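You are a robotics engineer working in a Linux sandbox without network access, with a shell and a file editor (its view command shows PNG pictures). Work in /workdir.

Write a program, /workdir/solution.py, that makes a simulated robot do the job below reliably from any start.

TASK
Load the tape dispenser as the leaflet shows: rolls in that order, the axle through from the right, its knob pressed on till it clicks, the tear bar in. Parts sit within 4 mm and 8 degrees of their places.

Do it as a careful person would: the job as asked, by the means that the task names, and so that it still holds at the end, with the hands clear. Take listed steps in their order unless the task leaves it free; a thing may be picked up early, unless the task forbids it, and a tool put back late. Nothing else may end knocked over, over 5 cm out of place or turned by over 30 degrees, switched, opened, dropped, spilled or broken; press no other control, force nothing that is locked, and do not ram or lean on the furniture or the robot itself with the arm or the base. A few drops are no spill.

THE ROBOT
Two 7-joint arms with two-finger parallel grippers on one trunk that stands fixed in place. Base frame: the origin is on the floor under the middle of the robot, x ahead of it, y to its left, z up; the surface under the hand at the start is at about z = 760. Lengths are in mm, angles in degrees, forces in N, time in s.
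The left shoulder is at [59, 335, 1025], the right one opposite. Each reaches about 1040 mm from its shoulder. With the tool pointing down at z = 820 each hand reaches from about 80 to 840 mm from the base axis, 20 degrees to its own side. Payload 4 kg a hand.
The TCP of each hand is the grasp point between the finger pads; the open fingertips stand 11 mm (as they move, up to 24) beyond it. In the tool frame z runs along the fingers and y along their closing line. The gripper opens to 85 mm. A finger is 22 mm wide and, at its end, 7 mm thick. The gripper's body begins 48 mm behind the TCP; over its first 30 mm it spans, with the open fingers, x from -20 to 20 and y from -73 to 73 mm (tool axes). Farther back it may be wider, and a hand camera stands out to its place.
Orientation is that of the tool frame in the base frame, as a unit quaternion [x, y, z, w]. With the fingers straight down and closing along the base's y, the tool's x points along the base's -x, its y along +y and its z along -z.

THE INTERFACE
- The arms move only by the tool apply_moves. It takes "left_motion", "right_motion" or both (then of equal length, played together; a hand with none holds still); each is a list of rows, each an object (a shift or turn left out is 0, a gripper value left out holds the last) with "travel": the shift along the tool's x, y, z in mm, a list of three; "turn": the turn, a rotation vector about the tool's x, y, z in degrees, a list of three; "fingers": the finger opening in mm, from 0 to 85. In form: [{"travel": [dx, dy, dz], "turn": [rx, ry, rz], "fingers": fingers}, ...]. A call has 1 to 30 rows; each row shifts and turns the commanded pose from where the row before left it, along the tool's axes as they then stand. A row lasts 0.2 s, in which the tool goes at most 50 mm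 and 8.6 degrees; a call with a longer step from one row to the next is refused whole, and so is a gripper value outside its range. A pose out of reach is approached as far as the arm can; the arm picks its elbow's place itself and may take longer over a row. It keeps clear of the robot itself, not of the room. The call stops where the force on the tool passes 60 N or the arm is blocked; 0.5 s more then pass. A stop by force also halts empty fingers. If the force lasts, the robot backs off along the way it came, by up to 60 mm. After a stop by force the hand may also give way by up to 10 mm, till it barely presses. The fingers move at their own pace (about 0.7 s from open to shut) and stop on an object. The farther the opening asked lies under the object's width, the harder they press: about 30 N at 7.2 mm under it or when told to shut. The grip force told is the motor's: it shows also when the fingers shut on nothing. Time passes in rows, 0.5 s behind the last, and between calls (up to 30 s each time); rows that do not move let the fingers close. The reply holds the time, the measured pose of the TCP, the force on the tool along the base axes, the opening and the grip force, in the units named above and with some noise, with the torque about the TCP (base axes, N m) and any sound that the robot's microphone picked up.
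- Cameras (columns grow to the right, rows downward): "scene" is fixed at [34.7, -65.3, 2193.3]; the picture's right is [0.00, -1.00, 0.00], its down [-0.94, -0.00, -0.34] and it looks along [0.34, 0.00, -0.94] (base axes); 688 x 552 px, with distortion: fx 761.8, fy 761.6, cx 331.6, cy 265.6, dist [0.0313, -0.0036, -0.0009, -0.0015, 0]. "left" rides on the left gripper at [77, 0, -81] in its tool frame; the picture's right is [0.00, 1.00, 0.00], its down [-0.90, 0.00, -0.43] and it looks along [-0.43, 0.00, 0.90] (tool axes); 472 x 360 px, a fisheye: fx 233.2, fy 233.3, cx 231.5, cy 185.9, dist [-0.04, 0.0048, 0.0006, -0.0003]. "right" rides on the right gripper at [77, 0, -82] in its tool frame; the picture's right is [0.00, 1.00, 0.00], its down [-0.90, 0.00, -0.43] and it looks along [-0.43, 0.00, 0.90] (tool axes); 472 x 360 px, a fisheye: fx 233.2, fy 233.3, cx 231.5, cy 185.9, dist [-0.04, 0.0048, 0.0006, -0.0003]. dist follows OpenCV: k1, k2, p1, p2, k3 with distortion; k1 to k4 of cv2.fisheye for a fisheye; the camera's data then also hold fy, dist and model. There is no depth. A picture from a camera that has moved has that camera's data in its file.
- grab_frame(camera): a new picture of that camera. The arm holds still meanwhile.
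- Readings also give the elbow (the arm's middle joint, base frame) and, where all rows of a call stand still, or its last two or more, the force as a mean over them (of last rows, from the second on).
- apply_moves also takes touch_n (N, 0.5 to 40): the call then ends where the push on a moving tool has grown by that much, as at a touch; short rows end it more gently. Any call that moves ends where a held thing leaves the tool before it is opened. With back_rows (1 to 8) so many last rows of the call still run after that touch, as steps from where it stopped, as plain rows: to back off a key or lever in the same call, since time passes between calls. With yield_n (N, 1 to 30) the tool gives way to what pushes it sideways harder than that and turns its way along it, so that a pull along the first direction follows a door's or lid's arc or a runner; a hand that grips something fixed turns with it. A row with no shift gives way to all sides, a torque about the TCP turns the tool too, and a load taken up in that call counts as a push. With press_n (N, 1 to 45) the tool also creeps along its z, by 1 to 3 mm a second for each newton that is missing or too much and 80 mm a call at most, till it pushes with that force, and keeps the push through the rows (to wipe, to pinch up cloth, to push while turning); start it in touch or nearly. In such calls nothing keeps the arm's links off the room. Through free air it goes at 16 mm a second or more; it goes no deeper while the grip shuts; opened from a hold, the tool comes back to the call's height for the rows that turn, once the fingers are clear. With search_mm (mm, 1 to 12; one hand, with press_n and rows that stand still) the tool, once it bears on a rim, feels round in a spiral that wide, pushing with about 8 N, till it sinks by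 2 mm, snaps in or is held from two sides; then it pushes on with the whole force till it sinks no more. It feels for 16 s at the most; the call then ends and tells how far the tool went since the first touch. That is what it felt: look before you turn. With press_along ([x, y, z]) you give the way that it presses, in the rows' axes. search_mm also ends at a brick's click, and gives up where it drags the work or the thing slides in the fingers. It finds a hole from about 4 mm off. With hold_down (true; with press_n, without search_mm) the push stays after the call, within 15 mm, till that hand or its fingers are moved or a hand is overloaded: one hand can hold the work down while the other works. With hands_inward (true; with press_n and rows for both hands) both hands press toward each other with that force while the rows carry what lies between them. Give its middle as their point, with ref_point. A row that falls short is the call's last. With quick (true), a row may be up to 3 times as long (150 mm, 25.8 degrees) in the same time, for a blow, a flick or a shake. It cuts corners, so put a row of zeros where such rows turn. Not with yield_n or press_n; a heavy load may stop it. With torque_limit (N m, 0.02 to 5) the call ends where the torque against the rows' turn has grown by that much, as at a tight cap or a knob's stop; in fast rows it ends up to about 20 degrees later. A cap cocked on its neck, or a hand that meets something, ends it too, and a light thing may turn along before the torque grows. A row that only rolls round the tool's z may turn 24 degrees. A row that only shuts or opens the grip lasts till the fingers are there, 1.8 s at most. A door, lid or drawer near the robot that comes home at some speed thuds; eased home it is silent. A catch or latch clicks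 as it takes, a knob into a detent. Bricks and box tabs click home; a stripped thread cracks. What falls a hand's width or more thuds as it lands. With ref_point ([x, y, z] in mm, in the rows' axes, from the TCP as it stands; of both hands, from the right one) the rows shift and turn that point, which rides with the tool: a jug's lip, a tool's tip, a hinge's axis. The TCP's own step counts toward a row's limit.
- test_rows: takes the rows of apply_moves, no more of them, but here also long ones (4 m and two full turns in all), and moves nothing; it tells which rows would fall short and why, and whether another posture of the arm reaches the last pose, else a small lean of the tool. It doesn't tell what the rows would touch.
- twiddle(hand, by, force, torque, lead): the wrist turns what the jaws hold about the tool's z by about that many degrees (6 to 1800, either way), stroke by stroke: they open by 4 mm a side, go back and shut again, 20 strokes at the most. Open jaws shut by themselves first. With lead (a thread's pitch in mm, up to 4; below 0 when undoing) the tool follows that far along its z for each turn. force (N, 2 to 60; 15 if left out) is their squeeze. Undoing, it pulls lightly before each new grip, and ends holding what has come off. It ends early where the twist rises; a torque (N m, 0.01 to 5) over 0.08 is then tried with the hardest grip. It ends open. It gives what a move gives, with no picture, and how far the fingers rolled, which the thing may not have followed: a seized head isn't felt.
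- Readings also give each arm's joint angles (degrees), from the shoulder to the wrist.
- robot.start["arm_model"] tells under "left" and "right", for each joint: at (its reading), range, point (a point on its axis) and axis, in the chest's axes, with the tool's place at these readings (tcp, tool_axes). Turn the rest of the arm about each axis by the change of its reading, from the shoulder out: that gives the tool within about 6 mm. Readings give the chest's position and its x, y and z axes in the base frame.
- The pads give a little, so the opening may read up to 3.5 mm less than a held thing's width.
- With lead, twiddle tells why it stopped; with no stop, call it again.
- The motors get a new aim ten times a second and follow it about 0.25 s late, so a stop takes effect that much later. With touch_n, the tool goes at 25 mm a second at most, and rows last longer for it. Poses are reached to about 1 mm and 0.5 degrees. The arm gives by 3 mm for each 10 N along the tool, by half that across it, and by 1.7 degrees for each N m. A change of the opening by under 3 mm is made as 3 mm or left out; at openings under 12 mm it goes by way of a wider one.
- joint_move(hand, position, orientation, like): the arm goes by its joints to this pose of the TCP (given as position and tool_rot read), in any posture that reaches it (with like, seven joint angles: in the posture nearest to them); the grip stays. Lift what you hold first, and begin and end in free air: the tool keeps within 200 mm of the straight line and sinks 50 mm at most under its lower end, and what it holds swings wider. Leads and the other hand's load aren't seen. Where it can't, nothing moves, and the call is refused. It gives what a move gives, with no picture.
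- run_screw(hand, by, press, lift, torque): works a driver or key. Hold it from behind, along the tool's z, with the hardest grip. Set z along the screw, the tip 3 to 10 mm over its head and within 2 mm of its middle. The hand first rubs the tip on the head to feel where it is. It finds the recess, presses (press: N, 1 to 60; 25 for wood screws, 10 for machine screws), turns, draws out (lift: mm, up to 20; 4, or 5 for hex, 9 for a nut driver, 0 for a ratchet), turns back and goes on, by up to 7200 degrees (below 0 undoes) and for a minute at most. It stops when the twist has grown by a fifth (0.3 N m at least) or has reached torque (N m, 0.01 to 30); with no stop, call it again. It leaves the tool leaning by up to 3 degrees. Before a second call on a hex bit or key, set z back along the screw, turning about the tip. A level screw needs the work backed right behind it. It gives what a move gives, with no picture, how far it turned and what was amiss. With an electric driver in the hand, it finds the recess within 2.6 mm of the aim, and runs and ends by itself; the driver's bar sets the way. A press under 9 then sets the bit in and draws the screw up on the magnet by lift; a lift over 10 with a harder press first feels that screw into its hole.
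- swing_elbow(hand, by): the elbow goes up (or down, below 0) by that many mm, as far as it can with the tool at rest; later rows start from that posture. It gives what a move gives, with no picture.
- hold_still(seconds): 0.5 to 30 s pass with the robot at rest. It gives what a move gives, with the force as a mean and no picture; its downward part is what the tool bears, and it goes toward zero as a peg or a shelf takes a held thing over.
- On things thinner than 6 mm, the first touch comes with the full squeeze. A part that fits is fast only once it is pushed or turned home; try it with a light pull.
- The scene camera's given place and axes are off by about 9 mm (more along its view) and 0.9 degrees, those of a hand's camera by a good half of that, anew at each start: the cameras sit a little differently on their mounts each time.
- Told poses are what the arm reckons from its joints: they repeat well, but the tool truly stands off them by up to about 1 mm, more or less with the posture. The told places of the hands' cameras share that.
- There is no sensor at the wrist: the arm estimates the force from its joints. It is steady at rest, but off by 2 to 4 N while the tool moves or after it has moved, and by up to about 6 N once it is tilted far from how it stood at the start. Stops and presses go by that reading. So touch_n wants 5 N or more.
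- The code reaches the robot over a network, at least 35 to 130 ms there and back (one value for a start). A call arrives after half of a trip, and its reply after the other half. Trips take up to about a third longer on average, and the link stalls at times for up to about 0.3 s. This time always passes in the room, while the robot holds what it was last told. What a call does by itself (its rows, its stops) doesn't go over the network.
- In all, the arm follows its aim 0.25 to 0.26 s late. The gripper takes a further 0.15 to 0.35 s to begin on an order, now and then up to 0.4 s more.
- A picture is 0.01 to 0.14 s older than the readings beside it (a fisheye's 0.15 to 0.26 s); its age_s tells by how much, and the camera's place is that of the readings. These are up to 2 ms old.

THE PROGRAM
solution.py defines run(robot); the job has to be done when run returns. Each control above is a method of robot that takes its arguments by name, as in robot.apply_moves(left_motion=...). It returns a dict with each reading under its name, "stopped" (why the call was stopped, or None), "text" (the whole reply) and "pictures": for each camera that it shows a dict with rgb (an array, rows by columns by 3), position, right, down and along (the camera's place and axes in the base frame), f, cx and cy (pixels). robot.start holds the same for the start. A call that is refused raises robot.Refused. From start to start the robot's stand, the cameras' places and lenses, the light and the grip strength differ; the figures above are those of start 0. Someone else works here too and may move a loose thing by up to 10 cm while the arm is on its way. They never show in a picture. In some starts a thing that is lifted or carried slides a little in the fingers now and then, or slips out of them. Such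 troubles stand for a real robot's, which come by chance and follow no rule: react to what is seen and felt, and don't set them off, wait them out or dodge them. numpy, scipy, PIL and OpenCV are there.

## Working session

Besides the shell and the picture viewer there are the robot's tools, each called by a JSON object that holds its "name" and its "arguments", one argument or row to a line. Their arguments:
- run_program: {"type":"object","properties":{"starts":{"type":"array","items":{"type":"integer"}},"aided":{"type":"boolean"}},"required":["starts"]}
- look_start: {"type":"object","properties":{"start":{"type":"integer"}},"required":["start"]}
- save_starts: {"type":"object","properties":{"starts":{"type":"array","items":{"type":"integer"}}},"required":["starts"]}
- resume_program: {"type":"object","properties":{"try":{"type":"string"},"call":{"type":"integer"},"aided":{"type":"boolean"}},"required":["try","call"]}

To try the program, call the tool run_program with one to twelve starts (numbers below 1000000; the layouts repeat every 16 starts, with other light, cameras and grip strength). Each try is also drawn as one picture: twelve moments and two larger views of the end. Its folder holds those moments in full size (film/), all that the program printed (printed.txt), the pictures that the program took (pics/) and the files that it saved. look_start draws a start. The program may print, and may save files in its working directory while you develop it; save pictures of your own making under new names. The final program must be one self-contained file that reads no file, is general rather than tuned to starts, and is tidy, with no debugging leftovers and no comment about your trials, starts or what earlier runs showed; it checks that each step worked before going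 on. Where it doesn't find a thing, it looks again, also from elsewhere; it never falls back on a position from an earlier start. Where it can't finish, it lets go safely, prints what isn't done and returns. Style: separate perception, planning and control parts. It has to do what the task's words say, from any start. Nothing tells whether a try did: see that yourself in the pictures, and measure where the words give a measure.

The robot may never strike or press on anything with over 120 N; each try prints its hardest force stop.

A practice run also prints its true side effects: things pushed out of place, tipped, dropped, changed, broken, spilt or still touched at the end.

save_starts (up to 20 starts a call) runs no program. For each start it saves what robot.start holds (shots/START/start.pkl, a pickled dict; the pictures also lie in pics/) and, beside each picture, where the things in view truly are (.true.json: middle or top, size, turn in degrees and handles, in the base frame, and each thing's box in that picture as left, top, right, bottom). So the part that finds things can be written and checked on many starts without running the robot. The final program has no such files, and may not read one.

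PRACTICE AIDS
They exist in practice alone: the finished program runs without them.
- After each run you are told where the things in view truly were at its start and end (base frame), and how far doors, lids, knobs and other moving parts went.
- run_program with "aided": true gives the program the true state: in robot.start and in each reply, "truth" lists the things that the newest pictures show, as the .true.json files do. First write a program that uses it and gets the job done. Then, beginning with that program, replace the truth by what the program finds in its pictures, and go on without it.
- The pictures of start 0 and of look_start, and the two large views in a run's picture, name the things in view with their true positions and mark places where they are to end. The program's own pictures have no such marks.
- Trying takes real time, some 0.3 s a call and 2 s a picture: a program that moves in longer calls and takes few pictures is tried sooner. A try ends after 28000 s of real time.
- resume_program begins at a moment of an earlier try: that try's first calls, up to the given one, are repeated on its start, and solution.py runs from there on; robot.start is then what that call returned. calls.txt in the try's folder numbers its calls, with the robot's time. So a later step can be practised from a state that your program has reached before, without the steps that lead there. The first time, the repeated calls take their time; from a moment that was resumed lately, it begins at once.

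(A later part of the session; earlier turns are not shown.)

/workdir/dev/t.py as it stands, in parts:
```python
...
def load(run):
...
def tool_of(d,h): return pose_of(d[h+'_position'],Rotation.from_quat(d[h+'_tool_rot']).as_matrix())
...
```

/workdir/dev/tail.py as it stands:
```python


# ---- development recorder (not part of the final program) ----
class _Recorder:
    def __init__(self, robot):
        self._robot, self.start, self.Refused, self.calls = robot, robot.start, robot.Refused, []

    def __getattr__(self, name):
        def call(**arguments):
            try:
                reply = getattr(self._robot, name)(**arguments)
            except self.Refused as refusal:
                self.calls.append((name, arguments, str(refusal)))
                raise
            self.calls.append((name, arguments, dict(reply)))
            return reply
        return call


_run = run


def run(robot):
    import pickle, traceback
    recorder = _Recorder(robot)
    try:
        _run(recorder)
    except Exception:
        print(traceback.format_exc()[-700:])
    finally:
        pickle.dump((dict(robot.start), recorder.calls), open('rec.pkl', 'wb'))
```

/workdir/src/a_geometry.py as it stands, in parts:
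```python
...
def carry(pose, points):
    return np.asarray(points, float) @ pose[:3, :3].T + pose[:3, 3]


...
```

```bash
cd /workdir && cat dev/e6.py; cat runs/009_start0/printed.txt runs/010_start0/printed.txt | cut -c1-220; cat > dev/t17.py <<'E'
exec(open('/workdir/dev/rp.py').read())
for run,lo in (('012_start1',155),('012_start14',177)):
    st,calls=pickle.load(open(f'/workdir/runs/{run}/rec.pkl','rb'))
    for i in range(lo,lo+11):
        n,a,r=calls[i]
        if n!='apply_moves': continue
        L,R=tool_of(r,'left'),tool_of(r,'right'); k=carry(L,[-2,0,18]); h=carry(R,[2,0,14])
        print(run,i+1,r['t'],a.get('press_n'),k,h,round(k[1]-h[1]-215,1),r['left_wrist_force'],r['right_wrist_force'],r['left_width'],(r['stopped'] or '')[:50])
E
python3 dev/t17.py
```

```text
def run(robot):
    r = Rig(robot); L, Rt = r.arm['left'], r.arm['right']; t0=time.time()
    r.last = robot.hold_still(seconds=0.5); L.sync(); Rt.sync()
    l0, r0 = L.pose()[0], Rt.pose()[0]
    def rep(tag):
        print('   ', r.last['stopped'], [l for l in r.last['text'].split('\n') if not l.startswith(('left_', 'right_', 't:', 'chest')) and 'joints allow' not in l], r.last.get('heard'))
        r.snap('left', tag); print(tag, r.last['t'], 'L', L.pose()[0]-l0, L.get('wrist_force'), 'R', Rt.pose()[0]-r0, Rt.get('wrist_force'), r.T('knob')[0], r.T('wooden axle')[0], r.T('stand')[:2], round(time.time()-t0))
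    L.go(L.p-22*Y, step=4); rep('a')
    still=[dict(travel=[0,0,0])]
    mid=(L.pose()[0]+Rt.pose()[0])/2; ref=(Rt.pose()[1].T@(mid-Rt.pose()[0])).tolist()
    for f in (20,30,40):
        r.last=robot.apply_moves(left_motion=still*8,right_motion=still*8,press_n=f,hands_inward=True,ref_point=ref); rep('f%d'%f)
        if r.last.get('heard'): break
    r.last=robot.apply_moves(left_motion=still*2,right_motion=still*2); rep('after')
    r.last=robot.apply_moves(left_motion=[dict(fingers=44)],right_motion=[dict(fingers=44)]); rep('open')
    r.save(); print(time.time()-t0)
    None [] ['stopped', 'text', 't', 'truth', 'pictures']
a 193.6 L [  0.5 -20.3  -0.3] [-1.6, 4.9, 0.9] [-0.11, -0.13, 0.04] R [-0.1  0.  -0.1] [2.5, -4.4, 1.2] [620.   0. 807.] [ 620. -114.  807.] [ 607. -109.  799.] 27.6 29.3
    None [] ['stopped', 'text', 't', 'truth', 'pictures']
p0 195.0 L [  0.9 -21.1  -0.2] [-2.8, 10.2, 1.5] [-0.15, -0.14, 0.01] R [ 0.2 -0.5  0. ] [1.3, -8.8, 1.8] [621.   0. 807.] [ 620. -115.  807.] [ 607. -109.  799.] 27.6 30.0
    None [] ['stopped', 'text', 't', 'truth', 'pictures']
p1 196.5 L [  1.6 -22.1  -0.1] [-3.6, 15.7, 2.6] [-0.09, 0.03, -0.09] R [ 0.2 -1.1 -0.1] [1.2, -12.4, 2.6] [621.  -1. 807.] [ 621. -116.  807.] [ 607. -109.  799.] 27.6 29.3
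    None [] ['stopped', 'text', 't', 'truth', 'pictures']
p2 198.0 L [  2.7 -23.4  -0.3] [-3.2, 20.0, 3.6] [0.04, 0.12, -0.12] R [ 0.3 -1.8  0. ] [-0.2, -15.6, 2.4] [622.  -2. 807.] [ 621. -117.  807.] [ 608. -108.  799.] 27.6 29.9
    None [] ['stopped', 'text', 't', 'truth', 'pictures']
p3 199.4 L [  2.9 -23.8  -0.2] [-3.3, 24.9, 5.5] [0.1, 0.23, -0.18] R [ 0.3 -1.8  0. ] [-0.8, -19.2, 2.1] [623.  -2. 807.] [ 621. -117.  807.] [ 608. -109.  799.] 27.6 29.7
    None ['heard: snap'] ['stopped', 'text', 't', 'heard', 'truth', 'pictures']
p4 200.9 L [  3.9 -25.9  -0.7] [-3.3, 27.5, 4.3] [0.26, 0.33, -0.33] R [ 1.1 -1.2 -0.2] [-0.8, -21.2, 2.0] [624.  -2. 807.] [ 622. -116.  807.] [ 609. -110.  799.] 27.6 30.3
    None [] ['stopped', 'text', 't', 'truth', 'pictures']
p5 202.3 L [  5.1 -27.9  -0.7] [-1.4, 30.7, 5.5] [0.1, 0.42, -0.46] R [ 1.9 -0.3 -0.1] [0.4, -24.9, 2.4] [625.  -5. 807.] [ 624. -118.  807.] [ 610. -112.  799.] 27.6 30.2
    None [] ['stopped', 'text', 't', 'truth', 'pictures']
p6 203.9 L [  6.3 -29.2  -0.9] [-2.3, 35.5, 5.7] [0.03, 0.38, -0.55] R [ 2.4 -1.8 -0.3] [1.0, -28.9, 1.9] [626.  -6. 807.] [ 624. -120.  807.] [ 611. -113.  799.] 27.6 29.9
    None [] ['stopped', 'text', 't', 'truth', 'pictures']
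p7 205.3 L [  7.1 -29.9  -0.7] [-5.2, 37.5, 6.9] [-0.13, 0.46, -0.73] R [ 2.4 -2.1 -0.3] [1.5, -34.3, 2.8] [627.  -6. 807.] [ 625. -120.  807.] [ 611. -113.  799.] 27.6 29.5
    stopped in row 4 (left hand): the arm was blocked; the commanded pose is now the measured one ['stops so far: 1', 'stopped in row 4 (left hand): the arm was blocked; the commanded pose is now the measured one'] ['sto
p8 207.3 L [  7.8 -30.2  -0.5] [0.0, 1.0, 0.2] [-0.06, 0.21, -0.13] R [ 2.4 -2.3 -0.3] [1.3, -2.0, -0.4] [628.  -7. 807.] [ 625. -120.  807.] [ 612. -114.  799.] 27.6 29.7
    None ['heard: pop', 'stops so far: 1'] ['stopped', 'text', 't', 'heard', 'stops so far', 'truth', 'pictures']
back 209.2 L [ 9.8 16.9  1.4] [1.4, -0.9, -0.1] [0.23, -0.09, -0.08] R [  1.9 -29.   -0.4] [-0.3, 0.4, 0.7] [629.  41. 810.] [ 624. -147.  807.] [ 611. -110.  799.] 27.6 29.7
    None ['stops so far: 1'] ['stopped', 'text', 't', 'stops so far', 'truth', 'pictures']
pull 210.8 L [ 9.2 22.7  1.5] [1.1, 0.0, -1.0] [0.09, -0.02, -0.02] R [  2.  -28.8  -0.3] [-0.4, 0.5, 0.9] [629.  46. 810.] [ 624. -147.  807.] [ 611. -110.  799.] 27.6 30.0
167.61066222190857
   off left [ 0.43  1.7  -0.34] [ 0.08 -0.08  0.  ] [-0.2, 2.8, -0.2] [35.1, 57.8, 12.1, 54.0, -10.6, 69.0, -114.7]
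    None [] None
a 193.4 L [  0.4 -20.3  -0.3] [-0.2, 2.8, -0.2] R [ 0.   0.  -0.1] [2.5, -4.4, 1.3] [620.   0. 807.] [ 620. -114.  807.] (array([ 607., -109.,  799.]), -90.0) 19
    None [] None
f20 195.7 L [  1.2 -21.3  -0.3] [-4.7, 20.0, 3.8] R [0.4 0.5 0. ] [-0.7, -20.3, 1.2] [621.   0. 807.] [ 621. -114.  807.] (array([ 607., -108.,  799.]), -90.0) 35
    None ['heard: snap'] snap
f30 198.0 L [  2.3 -24.4  -0.6] [-4.9, 30.8, 7.1] R [ 1.2  3.3 -0.3] [-0.5, -29.2, 1.4] [622.  -1. 807.] [ 622. -114.  807.] (array([ 608., -108.,  799.]), -90.0) 55
    None [] None
after 199.0 L [  2.3 -24.4  -0.6] [-4.9, 30.7, 7.1] R [ 1.2  3.3 -0.3] [-0.4, -29.2, 1.5] [622.  -1. 807.] [ 622. -114.  807.] (array([ 608., -108.,  799.]), -90.0) 66
    None [] None
open 200.3 L [  7.1 -24.1  -2. ] [1.6, 29.5, 2.4] R [ 3.4  4.  -1.6] [2.2, -29.7, -0.9] [619.   0. 808.] [ 617. -114.  808.] (array([ 604., -108.,  799.]), -91.0) 75
75.07520270347595
012_start1 157 272.7 None [570.11  57.31 810.07] [ 569.54 -168.12  808.1 ] 10.4 [0.7, 6.5, 2.1] [-1.7, -4.6, 0.9] 27.7 
012_start1 158 274.3 12 [570.14  57.13 810.06] [ 569.54 -168.24  807.98] 10.4 [-0.9, 13.1, 4.4] [-1.3, -11.1, 2.0] 27.7 
012_start1 159 276.0 20 [570.42  57.11 810.34] [ 569.7  -168.2   807.86] 10.3 [-1.9, 19.8, 5.0] [-2.2, -19.9, 1.8] 27.4 
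012_start1 160 277.6 26 [572.27  48.71 808.47] [ 569.38 -162.88  807.16] -3.4 [0.1, 19.3, 3.6] [-1.3, -22.4, 1.4] 27.4 
012_start1 161 279.2 32 [572.52  48.76 808.46] [ 569.34 -162.78  807.16] -3.5 [-1.9, 30.8, 5.7] [-4.3, -33.2, 1.9] 27.4 
012_start1 162 280.9 38 [573.12  48.81 808.35] [ 569.6  -162.62  807.16] -3.6 [-3.1, 35.0, 7.3] [-5.6, -40.0, 3.4] 27.4 
012_start1 163 283.5 1 [570.14  49.33 809.5 ] [ 569.34 -161.9   808.4 ] -3.8 [3.1, 0.3, -2.0] [-1.0, -1.1, 1.1] 27.4 
012_start1 164 285.1 None [568.61  74.9  810.9 ] [ 569.23 -162.82  808.6 ] 22.7 [-0.3, 0.7, 0.4] [-1.1, -1.6, 0.0] 27.4 
012_start1 165 286.8 None [568.71  74.65 810.59] [ 569.75 -162.02  863.2 ] 21.7 [-0.1, 0.8, 0.8] [0.4, -1.2, -1.7] 27.4 
012_start1 166 289.6 None [568.81  74.65 810.69] [ 399.15 -326.12  985.5 ] 185.8 [0.4, 1.2, -0.4] [-0.4, 0.3, 1.1] 27.4 
012_start14 179 301.4 None [719.47 -38.82 814.95] [ 718.82 -265.04  808.29] 11.2 [-0.1, 1.4, 0.4] [-0.2, -0.7, -0.7] 27.5 
012_start14 180 302.9 12 [720.71 -39.23 814.7 ] [ 719.23 -265.04  808.27] 10.8 [-1.7, 10.6, 1.8] [-1.1, -11.4, -0.5] 27.5 
012_start14 181 304.5 20 [721.8  -42.04 813.78] [ 719.52 -262.14  808.66] 5.1 [-3.9, 19.0, 5.2] [-0.7, -18.7, -0.2] 27.5 
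012_start14 182 306.0 26 [722.97 -49.67 812.7 ] [ 720.95 -259.04  808.87] -5.6 [-4.2, 22.8, 4.8] [0.5, -24.2, -2.2] 27.5 
012_start14 183 307.6 32 [724.33 -49.51 812.47] [ 721.79 -258.82  808.86] -5.7 [-8.6, 31.1, 5.6] [1.4, -31.1, -1.9] 27.5 
012_start14 184 309.7 38 [726.39 -49.76 812.24] [ 725.04 -259.98  808.23] -4.8 [0.1, 1.4, -0.5] [0.2, 1.4, -2.2] 27.5 stopped in row 5 (right hand): the arm was blocked
012_start14 185 312.3 1 [727.49 -49.96 811.94] [ 725.54 -260.18  808.43] -4.8 [-0.5, 3.8, -0.5] [-0.3, 2.2, -1.9] 27.5 
012_start14 186 314.3 None [718.29 -22.25 815.21] [ 725.54 -260.18  808.23] 22.9 [0.4, -0.9, 0.6] [-0.6, 2.2, -2.1] 27.5 
012_start14 187 316.0 None [718.44 -22.55 815.13] [ 725.46 -256.46  864.53] 18.9 [1.0, -0.2, -0.8] [0.6, 1.3, -1.8] 27.5 
012_start14 188 319.1 None [718.44 -22.55 815.23] [ 400.86 -326.72  986.  ] 89.2 [0.6, -0.8, -0.1] [0.0, 1.2, -1.2] 27.5 
```

```bash
cd /workdir && ls && wc -l src/*.py && cat build.sh && cat src/a_geometry.py src/b_shapes.py
```

```text
build.sh
dev
pics
runs
shots
solution.py
src
start0
view
   67 src/a_geometry.py
  159 src/b_shapes.py
  219 src/c_perception.py
  248 src/d_finding.py
  115 src/e_planning.py
  162 src/f_control.py
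  330 src/g_job.py
 1300 total
#!/bin/sh
# ./build.sh [dev]
cd /workdir && cat src/[a-z]_*.py > solution.py
[ "$1" = dev ] && cat dev/tail.py >> solution.py
python3 -c "import ast;ast.parse(open('/workdir/solution.py').read())" && wc -l solution.py
"""Load a tape dispenser: rolls in the leaflet's order, the axle, its knob and the tear bar.

The hand cameras find every part by fitting its outline. Each part is looked at right before it
is picked, again in the fingers before it is put in, and once more after it has been let go.
Lengths are in mm, angles in degrees, forces in N; poses are 4 x 4 matrices in the base frame.
"""
import functools
import itertools
from collections import namedtuple

import cv2
import numpy as np
from scipy.optimize import linear_sum_assignment
from scipy.spatial.transform import Rotation


# ----------------------------------------------------------------------------------------------
# Geometry
# ----------------------------------------------------------------------------------------------

X, Y, Z = np.eye(3)
norm = np.linalg.norm
inverse = np.linalg.inv


def unit(vectors):
    return vectors / np.maximum(norm(vectors, axis=-1, keepdims=True), 1e-9)


def pose_of(position=(0, 0, 0), axes=np.eye(3)):
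    pose = np.eye(4)
    pose[:3, :3], pose[:3, 3] = axes, position
    return pose


def shift(x=0.0, y=0.0, z=0.0):
    return pose_of((x, y, z))


def turn(vector):
    """The pose that turns about a rotation vector."""
    return pose_of(axes=Rotation.from_rotvec(np.radians(vector)).as_matrix())


def twist(step):
    """The pose that shifts by the first three numbers and turns by the last three."""
    return shift(*step[:3]) @ turn(step[3:])


def step_between(start, end):
    """The twist, in the axes of start, that leads to end."""
    change = inverse(start) @ end
    return np.r_[change[:3, 3], np.degrees(Rotation.from_matrix(change[:3, :3]).as_rotvec())]


def carry(pose, points):
    return np.asarray(points, float) @ pose[:3, :3].T + pose[:3, 3]


def heading(pose):
    """How far a pose's x is turned about the vertical."""
    return np.degrees(np.arctan2(pose[1, 0], pose[0, 0]))


def upright(position, yaw=0.0):
    return shift(*position) @ turn(yaw * Z)


# ----------------------------------------------------------------------------------------------
# Shapes of the parts. In a part's own frame y runs along its length and z up.
# ----------------------------------------------------------------------------------------------

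class Prism:
    """A convex polygon drawn out along one axis.

    Its tint weighs the step in log red, green and blue across its outline, from outside to
    inside, so that a clear edge of this material gives 1 or more.
    """
    SPACING = 3.0

    def __init__(self, polygon, axis, low, high, tint):
        self.tint = tint
        along = np.eye(3)[axis]
        corners = np.insert(np.array(polygon, float), axis, 0.0, axis=1)
        following = np.roll(corners, -1, axis=0)
        sides = unit(np.cross(following - corners, along))
        sides *= np.sign(sides[0] @ (corners[0] - corners.mean(0)))
        self.faces = np.vstack([sides, -along, along])
        self.depths = np.r_[np.sum(sides * corners, axis=1), -low, high]
        self.corners = np.vstack([corners + low * along, corners + high * along])

        count = len(corners)
        edges = [(corners[i] + level * along, following[i] + level * along, i, cap)
                 for level, cap in ((low, count), (high, count + 1)) for i in range(count)]
        self.flat = high - low < 1
        if not self.flat:
            edges += [(corners[i] + low * along, corners[i] + high * along, i, (i - 1) % count)
                      for i in range(count)]
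        points, tangents, between = [], [], []
        for start, end, one, other in edges:
            pieces = max(3 if self.flat and count == 4 else 1, round(norm(end - start) / self.SPACING))
            points += [start + (end - start) * (k + 0.5) / pieces for k in range(pieces)]
            tangents += [end - start] * pieces
            between += [(one, other)] * pieces
        self.points, self.between = np.array(points), np.array(between)
        self.tangents = unit(np.array(tangents))

    def outline(self, eye):
        """Points of the outline as seen from eye, with their tangents and outward directions."""
        facing = (self.faces @ eye > self.depths)[self.between]
        keep = facing[:, 0] != facing[:, 1]
        if self.flat:
            keep &= np.abs(unit(self.points - eye) @ self.faces[-1]) > 0.35
        points, tangents = self.points[keep], self.tangents[keep]
        outward = unit(np.cross(tangents, points - eye))
        outward *= np.sign(np.sum(outward * self.faces[self.between[keep]].sum(1), axis=1))[:, None]
        return points, tangents, outward

    def distance(self, eye, rays):
        """How far each ray from eye goes till it meets the prism; infinite if it misses."""
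        slopes = rays @ self.faces.T
        slopes[np.abs(slopes) < 1e-9] = 1e-9
        crossings = (self.depths - self.faces @ eye) / slopes
        enters = np.where(slopes < 0, crossings, -np.inf).max(1)
        leaves = np.where(slopes > 0, crossings, np.inf).min(1)
        return np.where((enters < leaves) & (leaves > 0), enters, np.inf)


def box(xs, ys, zs, tint):
    (x0, x1), (y0, y1) = xs, ys
    return Prism([(x0, y0), (x1, y0), (x1, y1), (x0, y1)], 2, *zs, tint)


def cylinder(diameter, ys, tint):
    angles = np.linspace(0, 2 * np.pi, 40, endpoint=False)
    return Prism(np.c_[np.cos(angles), np.sin(angles)] * diameter / 2, 1, *sorted(ys), tint)


DARK_WOOD = (1.5, -4.0, -1.5)
LIGHT_WOOD = (2.0, 3.0, 0.0)
AXLE_WOOD = (9.0, 0.0, -9.0)
PALE_WOOD = (2.0, 1.0, -1.0)
RED = (3.0, -3.0, 0.0)
METAL = (-5.0, 0.0, 6.0)
BLACK = (-1.5, -1.0, 0.0)
GREY = (2.0, 2.0, 2.0)
PRINT = (-0.5, -1.0, -1.0)
BOARD_COLOUR = np.array([0.17, 0.05, -0.22])
STAND_ON_BOARD = np.array([-0.65, -0.85, -0.9])

ROLL_DIAMETER, ROLL_BORE, ROLL_WIDTH = 45.0, 32.0, 15.0
HEAD_DIAMETER, HEAD_LENGTH, SHAFT_LENGTH, PEG_LENGTH = 28.0, 24.0, 192.0, 11.0
KNOB_DIAMETER, KNOB_LENGTH = 28.0, 22.0
BAR_THICKNESS, BAR_LENGTH, BAR_HEIGHT = 4.0, 182.5, 24.0
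STAND_END, WALL_THICKNESS, WALL_TOP = 95.5, 12.0, 55.0
SLOT_COUNT, SLOT_PITCH = 7, 20.85
SLOT_YS = ((SLOT_COUNT - 1) / 2 - np.arange(SLOT_COUNT)) * SLOT_PITCH
HOLE_X, HOLE_Z = 13.0, 36.0
GROOVE_X, GROOVE_FLOOR, GROOVE_TOP = -32.2, 28.0, 46.7
SURFACE, BOARD_SIZE, BOARD_THICKNESS, CRADLE_HEIGHT = 760.0, (210.0, 800.0), 11.5, 24.8
PRINT_SCALE, LEAFLET_SLOPE = 0.6, 60.0
PAD_WIDTH, PAD_LENGTH = 22.0, 37.5


def plate(size, z, tint):
    across, along = np.divide(size, 2)
    return box((-across, across), (-along, along), (z - 0.01, z), tint)


def stand_shape():
    """Its origin lies under its middle, on the board; the groove is on the side of -x."""
    shape = [box((-42.8, 42.8), (-STAND_END, STAND_END), (1.3, 13.1), DARK_WOOD)]
    front = [(-42.8, 13), (-42.8, 44), (-40.2, GROOVE_TOP), (-30, GROOVE_TOP), (-30, 13)]
    back = [(-30, 13), (-30, GROOVE_TOP), (-7.5, WALL_TOP), (28.5, WALL_TOP), (37.5, 46.5), (37.5, 13)]
    for low in (-STAND_END, STAND_END - WALL_THICKNESS):
        shape += [Prism(profile, 1, low, low + WALL_THICKNESS, DARK_WOOD) for profile in (front, back)]
    for y in (np.arange(SLOT_COUNT + 1) - SLOT_COUNT / 2) * SLOT_PITCH:
        shape.append(box((-2.7, 29.5), (y - 1.4, y + 1.4), (24, 24.01), LIGHT_WOOD))
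    return shape


def roll_shape(tape, core):
    half = ROLL_WIDTH / 2
    return [cylinder(ROLL_DIAMETER, (-half, half), tape),
            cylinder(ROLL_BORE, (half, half + 0.01), core),
            cylinder(ROLL_BORE, (-half, -half - 0.01), core)]


def axle_shape():
    """Its origin is the middle of its head."""
    neck = HEAD_LENGTH / 2
    end = neck + SHAFT_LENGTH
    return [cylinder(HEAD_DIAMETER, (-neck, neck), AXLE_WOOD),
            cylinder(18, (neck, end - 1), AXLE_WOOD),
            cylinder(10, (end - 1, end + PEG_LENGTH), AXLE_WOOD)]


def knob_shape():
    """Its bore opens toward -y."""
    return [cylinder(KNOB_DIAMETER, (-KNOB_LENGTH / 2, KNOB_LENGTH / 2), RED)]


def bar_shape():
    """Only its top: the sides mirror their surroundings."""
    return [plate((BAR_THICKNESS, BAR_LENGTH), BAR_HEIGHT / 2, METAL)]


def fingertip(opening):
    """How far the fingertips stand beyond the TCP."""
    return float(np.interp(opening, (0, 28, 45, 60, 85), (24.3, 24, 22, 19, 10.7)))


def gripper_shape(opening):
    """In the tool frame: both pads with their lighter flanks, and roughly what else hides the view."""
    tip, half = fingertip(opening), PAD_WIDTH / 2
    heel = tip - PAD_LENGTH
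    shape = [box((-40, 40), (-45, 45), (-120, -60), None)]
    for side in (-1, 1):
        face, liner, back = side * (opening / 2 + np.array([0, 1.3, 6.2]))
        flank = [(liner, heel), (back, heel), (back, tip - 0.6), (liner, tip - 0.6)]
        shape += [box((-half, half), (face, liner), (heel, tip - 0.3), BLACK),
                  Prism(flank, 0, half + 0.2, half + 0.21, GREY),
                  box((-8, 8), (liner, back + side * 8), (heel - 8, tip - 5), None),
                  box((-20, 19), (face + side * 2, back + side * 42), (-80, heel - 6), None)]
    return shape
```

```bash
cd /workdir && cat src/c_perception.py src/d_finding.py
```

```text
# ----------------------------------------------------------------------------------------------
# Perception: pictures and outline fitting
# ----------------------------------------------------------------------------------------------

class Thing:
    """Something with a shape and a pose. If it rides on a carrier, local is its pose on that."""

    def __init__(self, name, shape, pose=None):
        self.name, self.shape, self.local, self.carrier = name, shape, pose, None

    @property
    def pose(self):
        return self.carrier.pose @ self.local if self.carrier else self.local

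    @pose.setter
    def pose(self, pose):
        self.local = inverse(self.carrier.pose) @ pose if self.carrier else pose

    @property
    def place(self):
        return self.pose[:3, 3]

    def put(self, local, carrier=None):
        self.local, self.carrier = local, carrier


def camera_mount(picture, tool):
    """A hand's camera as a thing whose pose is given in the tool frame."""
    axes = np.array([picture['right'], picture['down'], picture['along']], float).T
    return Thing('camera', [], inverse(tool) @ pose_of(picture['position'], Rotation.from_matrix(axes).as_matrix()))


class Shot:
    """A picture of a hand's fisheye camera."""

    def __init__(self, picture, mount, tool, opening):
        self.mount = mount
        self.gripper = Thing('gripper', gripper_shape(opening), tool)
        self.focal = np.array([picture['f'], picture['fy']])
        self.centre = np.array([picture['cx'], picture['cy']])
        self.lens = np.r_[picture['dist'][3::-1], 1.0]
        rgb = picture['rgb'].astype(np.float32)
        self.linear = cv2.GaussianBlur((rgb / 255) ** 2.2, (0, 0), 0.6)
        self.log = np.log(cv2.GaussianBlur(rgb, (0, 0), 0.7) + 10)

    @property
    def camera(self):
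        return self.gripper.pose @ self.mount.pose

    def project(self, points):
        local = carry(inverse(self.camera), points)
        radius = np.hypot(local[..., 0], local[..., 1]) + 1e-9
        angle = np.minimum(np.arctan2(radius, local[..., 2]), 1.8)
        spread = angle * np.polyval(self.lens, angle ** 2) / radius
        return local[..., :2] * spread[..., None] * self.focal + self.centre

    def shows(self, pixels, margin=4):
        """Which pixels lie in the picture and in the lens's circle."""
        size = np.array(self.log.shape[1::-1])
        return (np.all((pixels > margin) & (pixels < size - 1 - margin), axis=-1)
                & (norm(pixels - self.centre, axis=-1) < size[0] / 2 - 4 - margin))

    def surfaces(self, points, things):
        """For each prism of the things, how far before the points the line of sight meets it."""
        eye = self.camera[:3, 3]
        rays, ranges = unit(points - eye), norm(points - eye, axis=-1)
        for thing in things:
            local_eye, local_rays = carry(inverse(thing.pose), eye), rays @ thing.pose[:3, :3]
            for prism in thing.shape:
                yield thing, prism, ranges - prism.distance(local_eye, local_rays)

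    def uncovered(self, things=()):
        """A mask of the pixels that show neither the gripper nor one of the things."""
        rows, columns = np.indices(self.log.shape[:2])
        mask = self.shows(np.stack([columns, rows], axis=-1), 1).astype(np.float32)
        for thing in [self.gripper, *things]:
            for prism in thing.shape:
                pixels = self.project(carry(thing.pose, prism.points)).round().astype(np.int32)
                cv2.fillConvexPoly(mask, cv2.convexHull(pixels), 0)
        return cv2.erode(mask, np.ones((3, 3)), borderValue=0)

    def colours(self, points, things=()):
        """The log colours at those of the points that are in free view."""
        pixels = self.project(points).reshape(1, -1, 2)
        return sample(self.log, pixels)[sample(self.uncovered(things), pixels) > 0.5]


def sample(image, pixels):
    pixels = pixels.astype(np.float32)
    return cv2.remap(image, pixels[..., 0], pixels[..., 1], cv2.INTER_LINEAR, borderMode=cv2.BORDER_REPLICATE)


class Outline:
    """Points of a thing's outline where a shot should show them."""
    STEP, EDGES = 0.5, 4

    def __init__(self, thing, shot, others=()):
        self.thing, self.shot = thing, shot
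        eye = carry(inverse(thing.pose), shot.camera[:3, 3])
        pieces = [(*prism.outline(eye), prism.tint) for prism in thing.shape if prism.tint]
        points, tangents, outward = (np.vstack([piece[i] for piece in pieces]) @ thing.pose[:3, :3].T
                                     for i in range(3))
        points = points + thing.place
        tints = np.vstack([np.tile(piece[3], (len(piece[0]), 1)) for piece in pieces])

        keep = shot.shows(shot.project(points))
        for owner, prism, ahead in shot.surfaces(points + 0.8 * outward, dict.fromkeys([thing, shot.gripper, *others])):
            keep &= ahead < 2
            if owner is thing and prism.tint:
                keep &= np.isinf(ahead) | np.any(tints != prism.tint, axis=1)
        self.points, self.outward, self.tints = points[keep], outward[keep], tints[keep]
        self.pixels = shot.project(self.points)
        self.across = shot.project(self.points + self.outward) - self.pixels
        self.along = unit(shot.project(self.points + tangents[keep]) - self.pixels)

    def edges(self, span):
        """For each point the best edges within span pixels: their outward offsets and strengths.

        Log colour tells which steps belong to the material; linear colour tells just where they are.
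        """
        if not len(self.points):
            return np.zeros((2, 0, self.EDGES))
        steps = np.arange(-span - 3, span + 3.01, self.STEP)
        line = self.pixels[:, None] + steps[:, None] * unit(self.across)[:, None]
        log, linear = (sum(sample(image, line + k * self.along[:, None]) for k in (-1.5, 0, 1.5)) / 3
                       for image in (self.shot.log, self.shot.linear))
        level = np.einsum('nsc,nc->ns', log, self.tints)
        rise = np.maximum(level[:, :-8] - level[:, 8:], 0) * self.shot.shows(line[:, 4:-4], 2)
        if span <= 3:
            level = np.einsum('nsc,nc->ns', linear, self.tints / (linear.mean(1) + 0.002))
        slope = level[:, 1:-3] - level[:, 3:-1] + level[:, :-4] - level[:, 4:]
        before, here, after = slope[:, 1:-3], slope[:, 2:-2], slope[:, 3:-1]
        peak = (here > before) & (here >= after) & (here > 0)
        bend = np.where(peak, 4 * here - 2 * (before + after), np.inf)
        offsets = steps[4:-4] + self.STEP * (after - before) / bend
        strengths = peak * rise ** 2 / (rise ** 2 + 0.6)
        best = np.argsort(-strengths, axis=1)[:, :self.EDGES]
        return np.array([np.take_along_axis(values, best, 1) for values in (offsets, strengths)])

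    def confirmed(self):
        """For each point, from 0 to 1, how well the picture shows an edge right there."""
        return agreement(*self.edges(3), np.zeros(len(self.points)), 1.2).max(1)

    def sensitivity(self, target):
        """How many pixels each point moves outward for each part of a twist of the target."""
        if target is self.thing:
            frame, sign = target.pose, 1
        elif target is self.shot.mount:
            frame, sign = self.shot.camera, -1
        else:
            return np.zeros((len(self.points), 6))
        arms, outward = carry(inverse(frame), self.points), self.outward @ frame[:3, :3]
        return sign * norm(self.across, axis=1)[:, None] * np.hstack([outward, np.radians(np.cross(arms, outward))])


def agreement(offsets, strengths, moved, tolerance):
    """How well each edge agrees with an outline that has moved by so many pixels."""
    return strengths * np.exp(-0.5 * ((offsets - moved[..., None]) / tolerance) ** 2)


def support(thing, shot, others=()):
    """How much of a thing's outline the picture confirms; small if little of it is in view.

    The ends count as much as the sides, so that a long thing can't slip along itself unnoticed.
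    """
    outline = Outline(thing, shot, others)
    confirmed = outline.confirmed()
    ends = np.abs(outline.outward @ thing.pose[:3, 1]) > 0.5
    whole = confirmed.sum() / max(len(confirmed), 1)
    shares = [(confirmed[group].sum() + whole) / (group.sum() + 1) for group in (ends, ~ends)]
    return np.sqrt(np.prod(shares)) * min(len(confirmed) / 24, 1)


def fit(freedom, views, others=(), search=True):
    """Move targets (things or camera mounts) till the outlines lie on the pictures' edges.

    freedom gives for each target how far off it may be, as a twist in its own frame; views are
    pairs of a thing and a shot. With search the whole range is tried first.
    """
    spreads = np.concatenate(list(freedom.values())).astype(float)
    free = spreads > 0
    total = np.zeros(free.sum())
    passes = [(None, (2.5, 2, 1.5))] * search + [(6, (2.5, 1.8, 1.3)), (3, (1.2, 0.8, 0.8))]
    for span, tolerances in passes:
        outlines = [Outline(thing, shot, others) for thing, shot in views]
        effect = np.vstack([np.hstack([outline.sensitivity(target) for target in freedom]) for outline in outlines])
        effect = effect[:, free] * spreads[free]
        if len(effect) < 6:
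            return
        reach = span or np.clip(np.ceil(np.percentile(np.abs(effect).sum(1), 75)), 7, 40)
        offsets, strengths = np.concatenate([outline.edges(reach) for outline in outlines], axis=1)
        guesses = np.zeros((1, len(total))) if span else best_guesses(effect, offsets, strengths)
        change = settle(guesses, effect, offsets, strengths, tolerances, total)
        total += change
        steps = np.zeros(len(spreads))
        steps[free] = change * spreads[free]
        for target, step in zip(freedom, steps.reshape(-1, 6)):
            target.pose = target.pose @ twist(step)


def best_guesses(effect, offsets, strengths):
    guesses = np.random.default_rng(0).uniform(-1, 1, (1500, effect.shape[1]))
    guesses[0] = 0
    some = slice(None, None, len(effect) // 120 + 1)
    scores = agreement(offsets[some], strengths[some], guesses @ effect[some].T, 2.5).max(2).sum(1)
    return guesses[np.argsort(-scores)[:12]]


def settle(guesses, effect, offsets, strengths, tolerances, total):
    """Robust least squares from each guess, in units of the spreads; gives the best result."""
    for tolerance in np.repeat(tolerances, 3):
        votes = agreement(offsets, strengths, guesses @ effect.T, tolerance)
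        weights = votes.max(2)
        aims = np.sum(votes * offsets, axis=2) / (votes.sum(2) + 1e-9)
        stiffness = (effect.T * weights[:, None]) @ effect + 2 * np.eye(len(total))
        guesses = np.linalg.solve(stiffness, ((weights * aims) @ effect - 2 * total)[..., None])[..., 0]
    return guesses[agreement(offsets, strengths, guesses @ effect.T, tolerances[-1]).max(2).sum(1).argmax()]


# ----------------------------------------------------------------------------------------------
# Perception: finding the parts and reading the leaflet
# ----------------------------------------------------------------------------------------------

def grid(xs, ys, z=0.0):
    xs, ys = np.meshgrid(xs, ys, indexing='ij')
    return np.stack([xs, ys, np.full(xs.shape, z)], axis=-1)


def blobs(shots, levels, masks, plane, extent, size, yaws, count):
    """Poses in a plane at which a rectangle of that size stands out in the level images, best first."""
    pitch = float(np.clip(min(size) / 8, 2, 6))
    inner = np.maximum(np.round(np.divide(size, 2 * pitch) - 0.5).astype(int), 0)
    margin, found = 3, []
    for yaw in yaws:
        frame = plane @ turn(yaw * Z)
        half = np.abs(turn(yaw * Z)[:2, :2].T) @ extent + np.divide(size, 2) + (margin + 1) * pitch
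        points = grid(*(np.arange(-h, h, pitch) for h in half))
        total = weight = 0
        for shot, level, mask in zip(shots, levels, masks):
            pixels = shot.project(carry(frame, points))
            seen = sample(mask, pixels)
            total, weight = total + seen * sample(level, pixels), weight + seen
        seen = np.minimum(weight, 1)
        level = total / (weight + 1e-6) * seen

        def mean(reach, offset=(0, 0)):
            window = (2 * int(reach[1]) + 1, 2 * int(reach[0]) + 1)
            share, value = (np.roll(cv2.blur(image, window), offset, (0, 1)) for image in (seen, level))
            return value / (share + 1e-3), share

        inside, visible = mean(inner)
        steps = []
        for reach, offset in (((1, inner[1]), (inner[0] + margin, 0)), ((inner[0], 1), (0, inner[1] + margin))):
            for sign in (-1, 1):
                outside, share = mean(reach, np.multiply(offset, sign))
                steps.append((inside - outside) * np.minimum(2 * share, 1))
        score = (np.minimum(*steps[:2]) + np.mean(steps, axis=0)) * np.clip(2.5 * visible - 1, 0, 1)
        score[np.any(np.abs(carry(turn(yaw * Z), points)[..., :2]) > extent, axis=-1)] = 0
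        peaks = np.argwhere((score > 0.15) & (score >= cv2.dilate(score, np.ones((7, 7)))))
        found += [(score[i, j], frame @ shift(*points[i, j])) for i, j in peaks]
    poses = []
    for _, pose in sorted(found, key=lambda blob: -blob[0]):
        if len(poses) < count and all(norm(pose[:3, 3] - other[:3, 3]) > 20 for other in poses):
            poses.append(pose)
    return poses


def chroma(colours):
    """Log colours without their brightness."""
    return colours - np.mean(colours, axis=-1, keepdims=True)


def tape_colour(colours):
    """The colour of patterned tape: that of its part least like white."""
    whiteness = colours.min(1) - 2 * norm(chroma(colours + BOARD_COLOUR), axis=1)
    return np.median(colours[whiteness <= np.percentile(whiteness, 40)], axis=0)


def tape_tint(colour):
    direction = colour - 0.75 * colour.mean()
    return tuple(4 * direction / (direction @ direction) ** 0.75)


def colour_gap(one, other):
    """How unlike two tape colours are; hue counts most, as print and shade change the rest."""
    def features(colour):
        hue = chroma(colour + BOARD_COLOUR)
        return np.r_[hue / np.hypot(norm(hue), 0.25), 0.3 * norm(hue), 0.25 * colour.max()]
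    return norm(features(one) - features(other))


def match(gaps):
    """The best column for each row, the widest gap among them, and by how much any other choice is worse."""
    rows, columns = linear_sum_assignment(gaps)
    rivals = []
    for pair in zip(rows, columns):
        without = gaps.copy()
        without[pair] = 10
        rivals.append(without[linear_sum_assignment(without)].sum())
    return columns, gaps[rows, columns].max(), min(rivals) - gaps[rows, columns].sum()


def calibrate_on_pads(mount, shots):
    """Find a camera's mount roughly, from where it sees its own gripper's pads."""
    views, told, results = [(shot.gripper, shot) for shot in shots], mount.pose, []
    for depth in (0, -12, 12, -24, 24):
        mount.pose = told @ shift(z=depth)
        fit({mount: (10, 10, 8, 0, 0, 1)}, views)
        results.append((np.mean([support(*view) for view in views]), mount.pose))
    mount.pose = max(results, key=lambda result: result[0])[1]


class Part(Thing):
    """A thing that can be searched for.

    From above it covers its footprint, whose middle lies at middle in its own frame. At rest its
    origin is height above the board. An outline with less support than enough is not believed.
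    """

    def __init__(self, name, shape, footprint, height=0.0, middle=(0, 0, 0), enough=0.5):
        super().__init__(name, shape)
        self.footprint, self.height, self.middle, self.enough = footprint, height, np.array(middle, float), enough


class Roll(Part):
    """A roll of tape; its colour is relative to the board's."""

    def __init__(self, colour):
        super().__init__('roll', None, (ROLL_DIAMETER - 4, ROLL_WIDTH + 6), ROLL_DIAMETER / 2, enough=0.45)
        self.colour = colour
        self.seen_against(0)

    def seen_against(self, background):
        self.shape = roll_shape(tape_tint(self.colour - background), tape_tint(-self.colour))


class Scene:
    """What is known of the board and the parts."""

    def __init__(self):
        self.board = Part('board', [plate(BOARD_SIZE, 0, PALE_WOOD)], BOARD_SIZE, enough=0.3)
        self.stand = Part('stand', stand_shape(), (85, 2 * STAND_END), middle=(0, 0, 20), enough=0.4)
        self.axle = Part('axle', axle_shape(), (19, HEAD_LENGTH + SHAFT_LENGTH), CRADLE_HEIGHT,
                         middle=(0, SHAFT_LENGTH / 2, 0), enough=0.4)
        self.knob = Part('knob', knob_shape(), (KNOB_DIAMETER, KNOB_LENGTH + 4), KNOB_DIAMETER / 2)
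        self.bar = Part('tear bar', bar_shape(), (6, BAR_LENGTH), BAR_HEIGHT / 2, middle=(0, 0, BAR_HEIGHT / 2))
        self.rolls = []

    def parts(self, *but):
        """The parts whose poses are known."""
        every = [self.stand, self.axle, self.knob, self.bar, *self.rolls]
        return [part for part in every if part.pose is not None and part not in but]

    def board_colour(self, shot):
        """The board's log colour in a shot; other colours are taken relative to it."""
        across, along = np.divide(BOARD_SIZE, 2) - 8
        points = carry(self.board.pose, grid(np.arange(-across, across, 8), np.arange(-along, along, 8)))
        colours = shot.colours(points, self.parts())
        if len(colours) < 10:
            colours = shot.log.reshape(-1, 3)
        return np.median(colours[colours.sum(1) >= np.median(colours.sum(1))], axis=0)

    def colour_of(self, roll, shot):
        """The colour of the tape where a roll stands, or None if it is hidden."""
        angles, ys = np.meshgrid(np.radians(np.arange(0, 360, 6)), np.linspace(-5, 5, 5))
        outward = np.stack([np.cos(angles), 0 * ys, np.sin(angles)], axis=-1).reshape(-1, 3)
        points = carry(roll.pose, outward * ROLL_DIAMETER / 2 + ys.reshape(-1, 1) * Y)
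        outward = outward @ roll.pose[:3, :3].T
        lit = (np.sum(unit(shot.camera[:3, 3] - points) * outward, axis=1) > 0.25) & (outward[:, 2] > 0.6)
        colours = shot.colours(points[lit]) if lit.any() else []
        return tape_colour(colours - self.board_colour(shot)) if len(colours) > 10 else None

    def looks_like(self, part, shot):
        """Whether the colour at a roll's place is its own rather than another roll's."""
        if part not in self.rolls:
            return True
        colour = self.colour_of(part, shot)
        if colour is None:
            return False
        gaps = {roll: colour_gap(colour, roll.colour) for roll in self.rolls}
        return gaps[part] < min(0.5, min(gaps.values()) + 0.05)

    def best_fit(self, part, shots, poses, spread):
        """Fit a part from each of the poses; gives the best support and its pose."""
        before, results = part.local, [(0.0, None)]
        for part.pose in poses:
            others = self.parts(*(other for other in self.parts() if other.carrier is part and len(poses) > 1))
            fit({part: spread}, [(part, shot) for shot in shots], others)
            if self.looks_like(part, shots[0]):
                results.append((max(support(part, shot, others) for shot in shots), part.pose))
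        part.local = before
        return max(results, key=lambda result: result[0])

    def track(self, part, shots, spread, poses=None):
        """Fit a part near where it was, or near the poses; if that fails, its pose stays as it was."""
        quality, pose = self.best_fit(part, shots, [part.pose] if poses is None else poses, spread)
        if quality >= part.enough:
            part.pose = pose
        return quality >= part.enough

    def seek(self, part, shots, yaws):
        """Search the shots for a part that rests on or beside the board, turned by one of the yaws."""
        tint, others = np.float32(part.shape[0].tint), self.parts(part)
        levels = [np.clip((shot.log - self.board_colour(shot)) @ tint, -1, 3) for shot in shots]
        masks = [shot.uncovered(other for other in others if other.carrier is not part) for shot in shots]
        plane = self.board.pose @ shift(z=part.height + part.middle[2])
        found = blobs(shots, levels, masks, plane, np.divide(BOARD_SIZE, 2) + 10, part.footprint, yaws, 5)
        poses = [pose @ shift(*-part.middle) for pose in found]
        length = part.footprint[1]
        return self.track(part, shots, (10, 8 + length / 15, 0, 0, 0, 2 + 300 / length), poses)

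    def find_board(self, shots):
        levels = [shot.log @ np.float32(PALE_WOOD) for shot in shots]
        poses = blobs(shots, levels, [shot.uncovered() for shot in shots], shift(600, 0, SURFACE + BOARD_THICKNESS),
                      (300, 400), BOARD_SIZE, range(-15, 16, 3), 3)
        return self.track(self.board, shots, (15, 25, 0, 0, 0, 3), poses)

    def calibrate(self, mount, shots):
        """Refine a camera's mount and the stand's pose together; true if the shots bear them out."""
        views = [(self.stand, shot) for shot in shots]
        fit({self.stand: (10, 10, 8, 0, 0, 5)}, views)
        for _ in range(2):
            fit({mount: (3, 3, 3, 1, 1, 1), self.stand: (5, 5, 5, 0, 0, 3)},
                views + [(shot.gripper, shot) for shot in shots], search=False)
        return min(support(*view) for view in views[-2:]) >= self.stand.enough

    def level(self, height):
        """Set the height of the board's top."""
        for thing in (self.board, self.stand):
            thing.pose = upright((*thing.place[:2], height), heading(thing.pose))

    def find_rolls(self, shot):
        """Add the rolls that the shot shows on the board and that are not yet known."""
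        board = self.board_colour(shot)
        level = 4 * norm(chroma(shot.log - board), axis=2) + 2 * np.maximum((board - shot.log).min(2) - 0.4, 0)
        plane, inner = self.board.pose @ shift(z=ROLL_DIAMETER / 2), np.divide(BOARD_SIZE, 2) - 15
        for pose in blobs([shot], [np.minimum(level, 2)], [shot.uncovered(self.parts())], plane, inner,
                          (ROLL_DIAMETER - 4, ROLL_WIDTH + 6), [0], 14):
            colours = shot.colours(carry(pose, grid(np.arange(-14, 15, 2), np.arange(-8, 9, 2))))
            if len(colours) < 60:
                continue
            roll = Roll(tape_colour(colours - board))
            if not self.track(roll, [shot], (8, 10, 0, 0, 0, 12), [pose]):
                continue
            roll.colour = self.colour_of(roll, shot)
            if (roll.colour is not None and np.all(np.abs(carry(inverse(plane), roll.place)[:2]) < inner)
                    and all(norm(roll.place - part.place) > 22 for part in self.parts())):
                roll.seen_against(0)
                self.rolls.append(roll)

    def read_leaflet(self, shot):
        """The rolls, from left to right, as the leaflet's picture from above shows them; None if in doubt."""
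        footprint = np.multiply(self.stand.footprint, PRINT_SCALE)
        panel = Part('panel', [plate(footprint, 0, PRINT)], footprint, enough=0.6)
        slope = self.board.pose @ shift(BOARD_SIZE[0] / 2 + 8, 0, -BOARD_THICKNESS) @ turn(-LEAFLET_SLOPE * Y)
        poses = blobs([shot], [shot.log @ np.float32(PRINT)], [shot.uncovered()], slope @ shift(x=130), (130, 600),
                      footprint, [0], 4)
        if len(self.rolls) < SLOT_COUNT or not self.track(panel, [shot], (8, 8, 12, 0, 0, 3), poses):
            return None
        spots = [PRINT_SCALE * grid(HOLE_X + np.arange(-17, 18, 2), y + np.arange(-4, 5)) for y in SLOT_YS]
        patches = [shot.colours(carry(panel.pose, spot)) - self.board_colour(shot) for spot in spots]
        if min(map(len, patches)) < 50:
            return None
        gaps = np.array([[colour_gap(tape_colour(patch), roll.colour) for roll in self.rolls] for patch in patches])
        chosen, worst, margin = match(gaps)
        return [self.rolls[index] for index in chosen] if worst < 0.55 and margin > 0.06 else None
```

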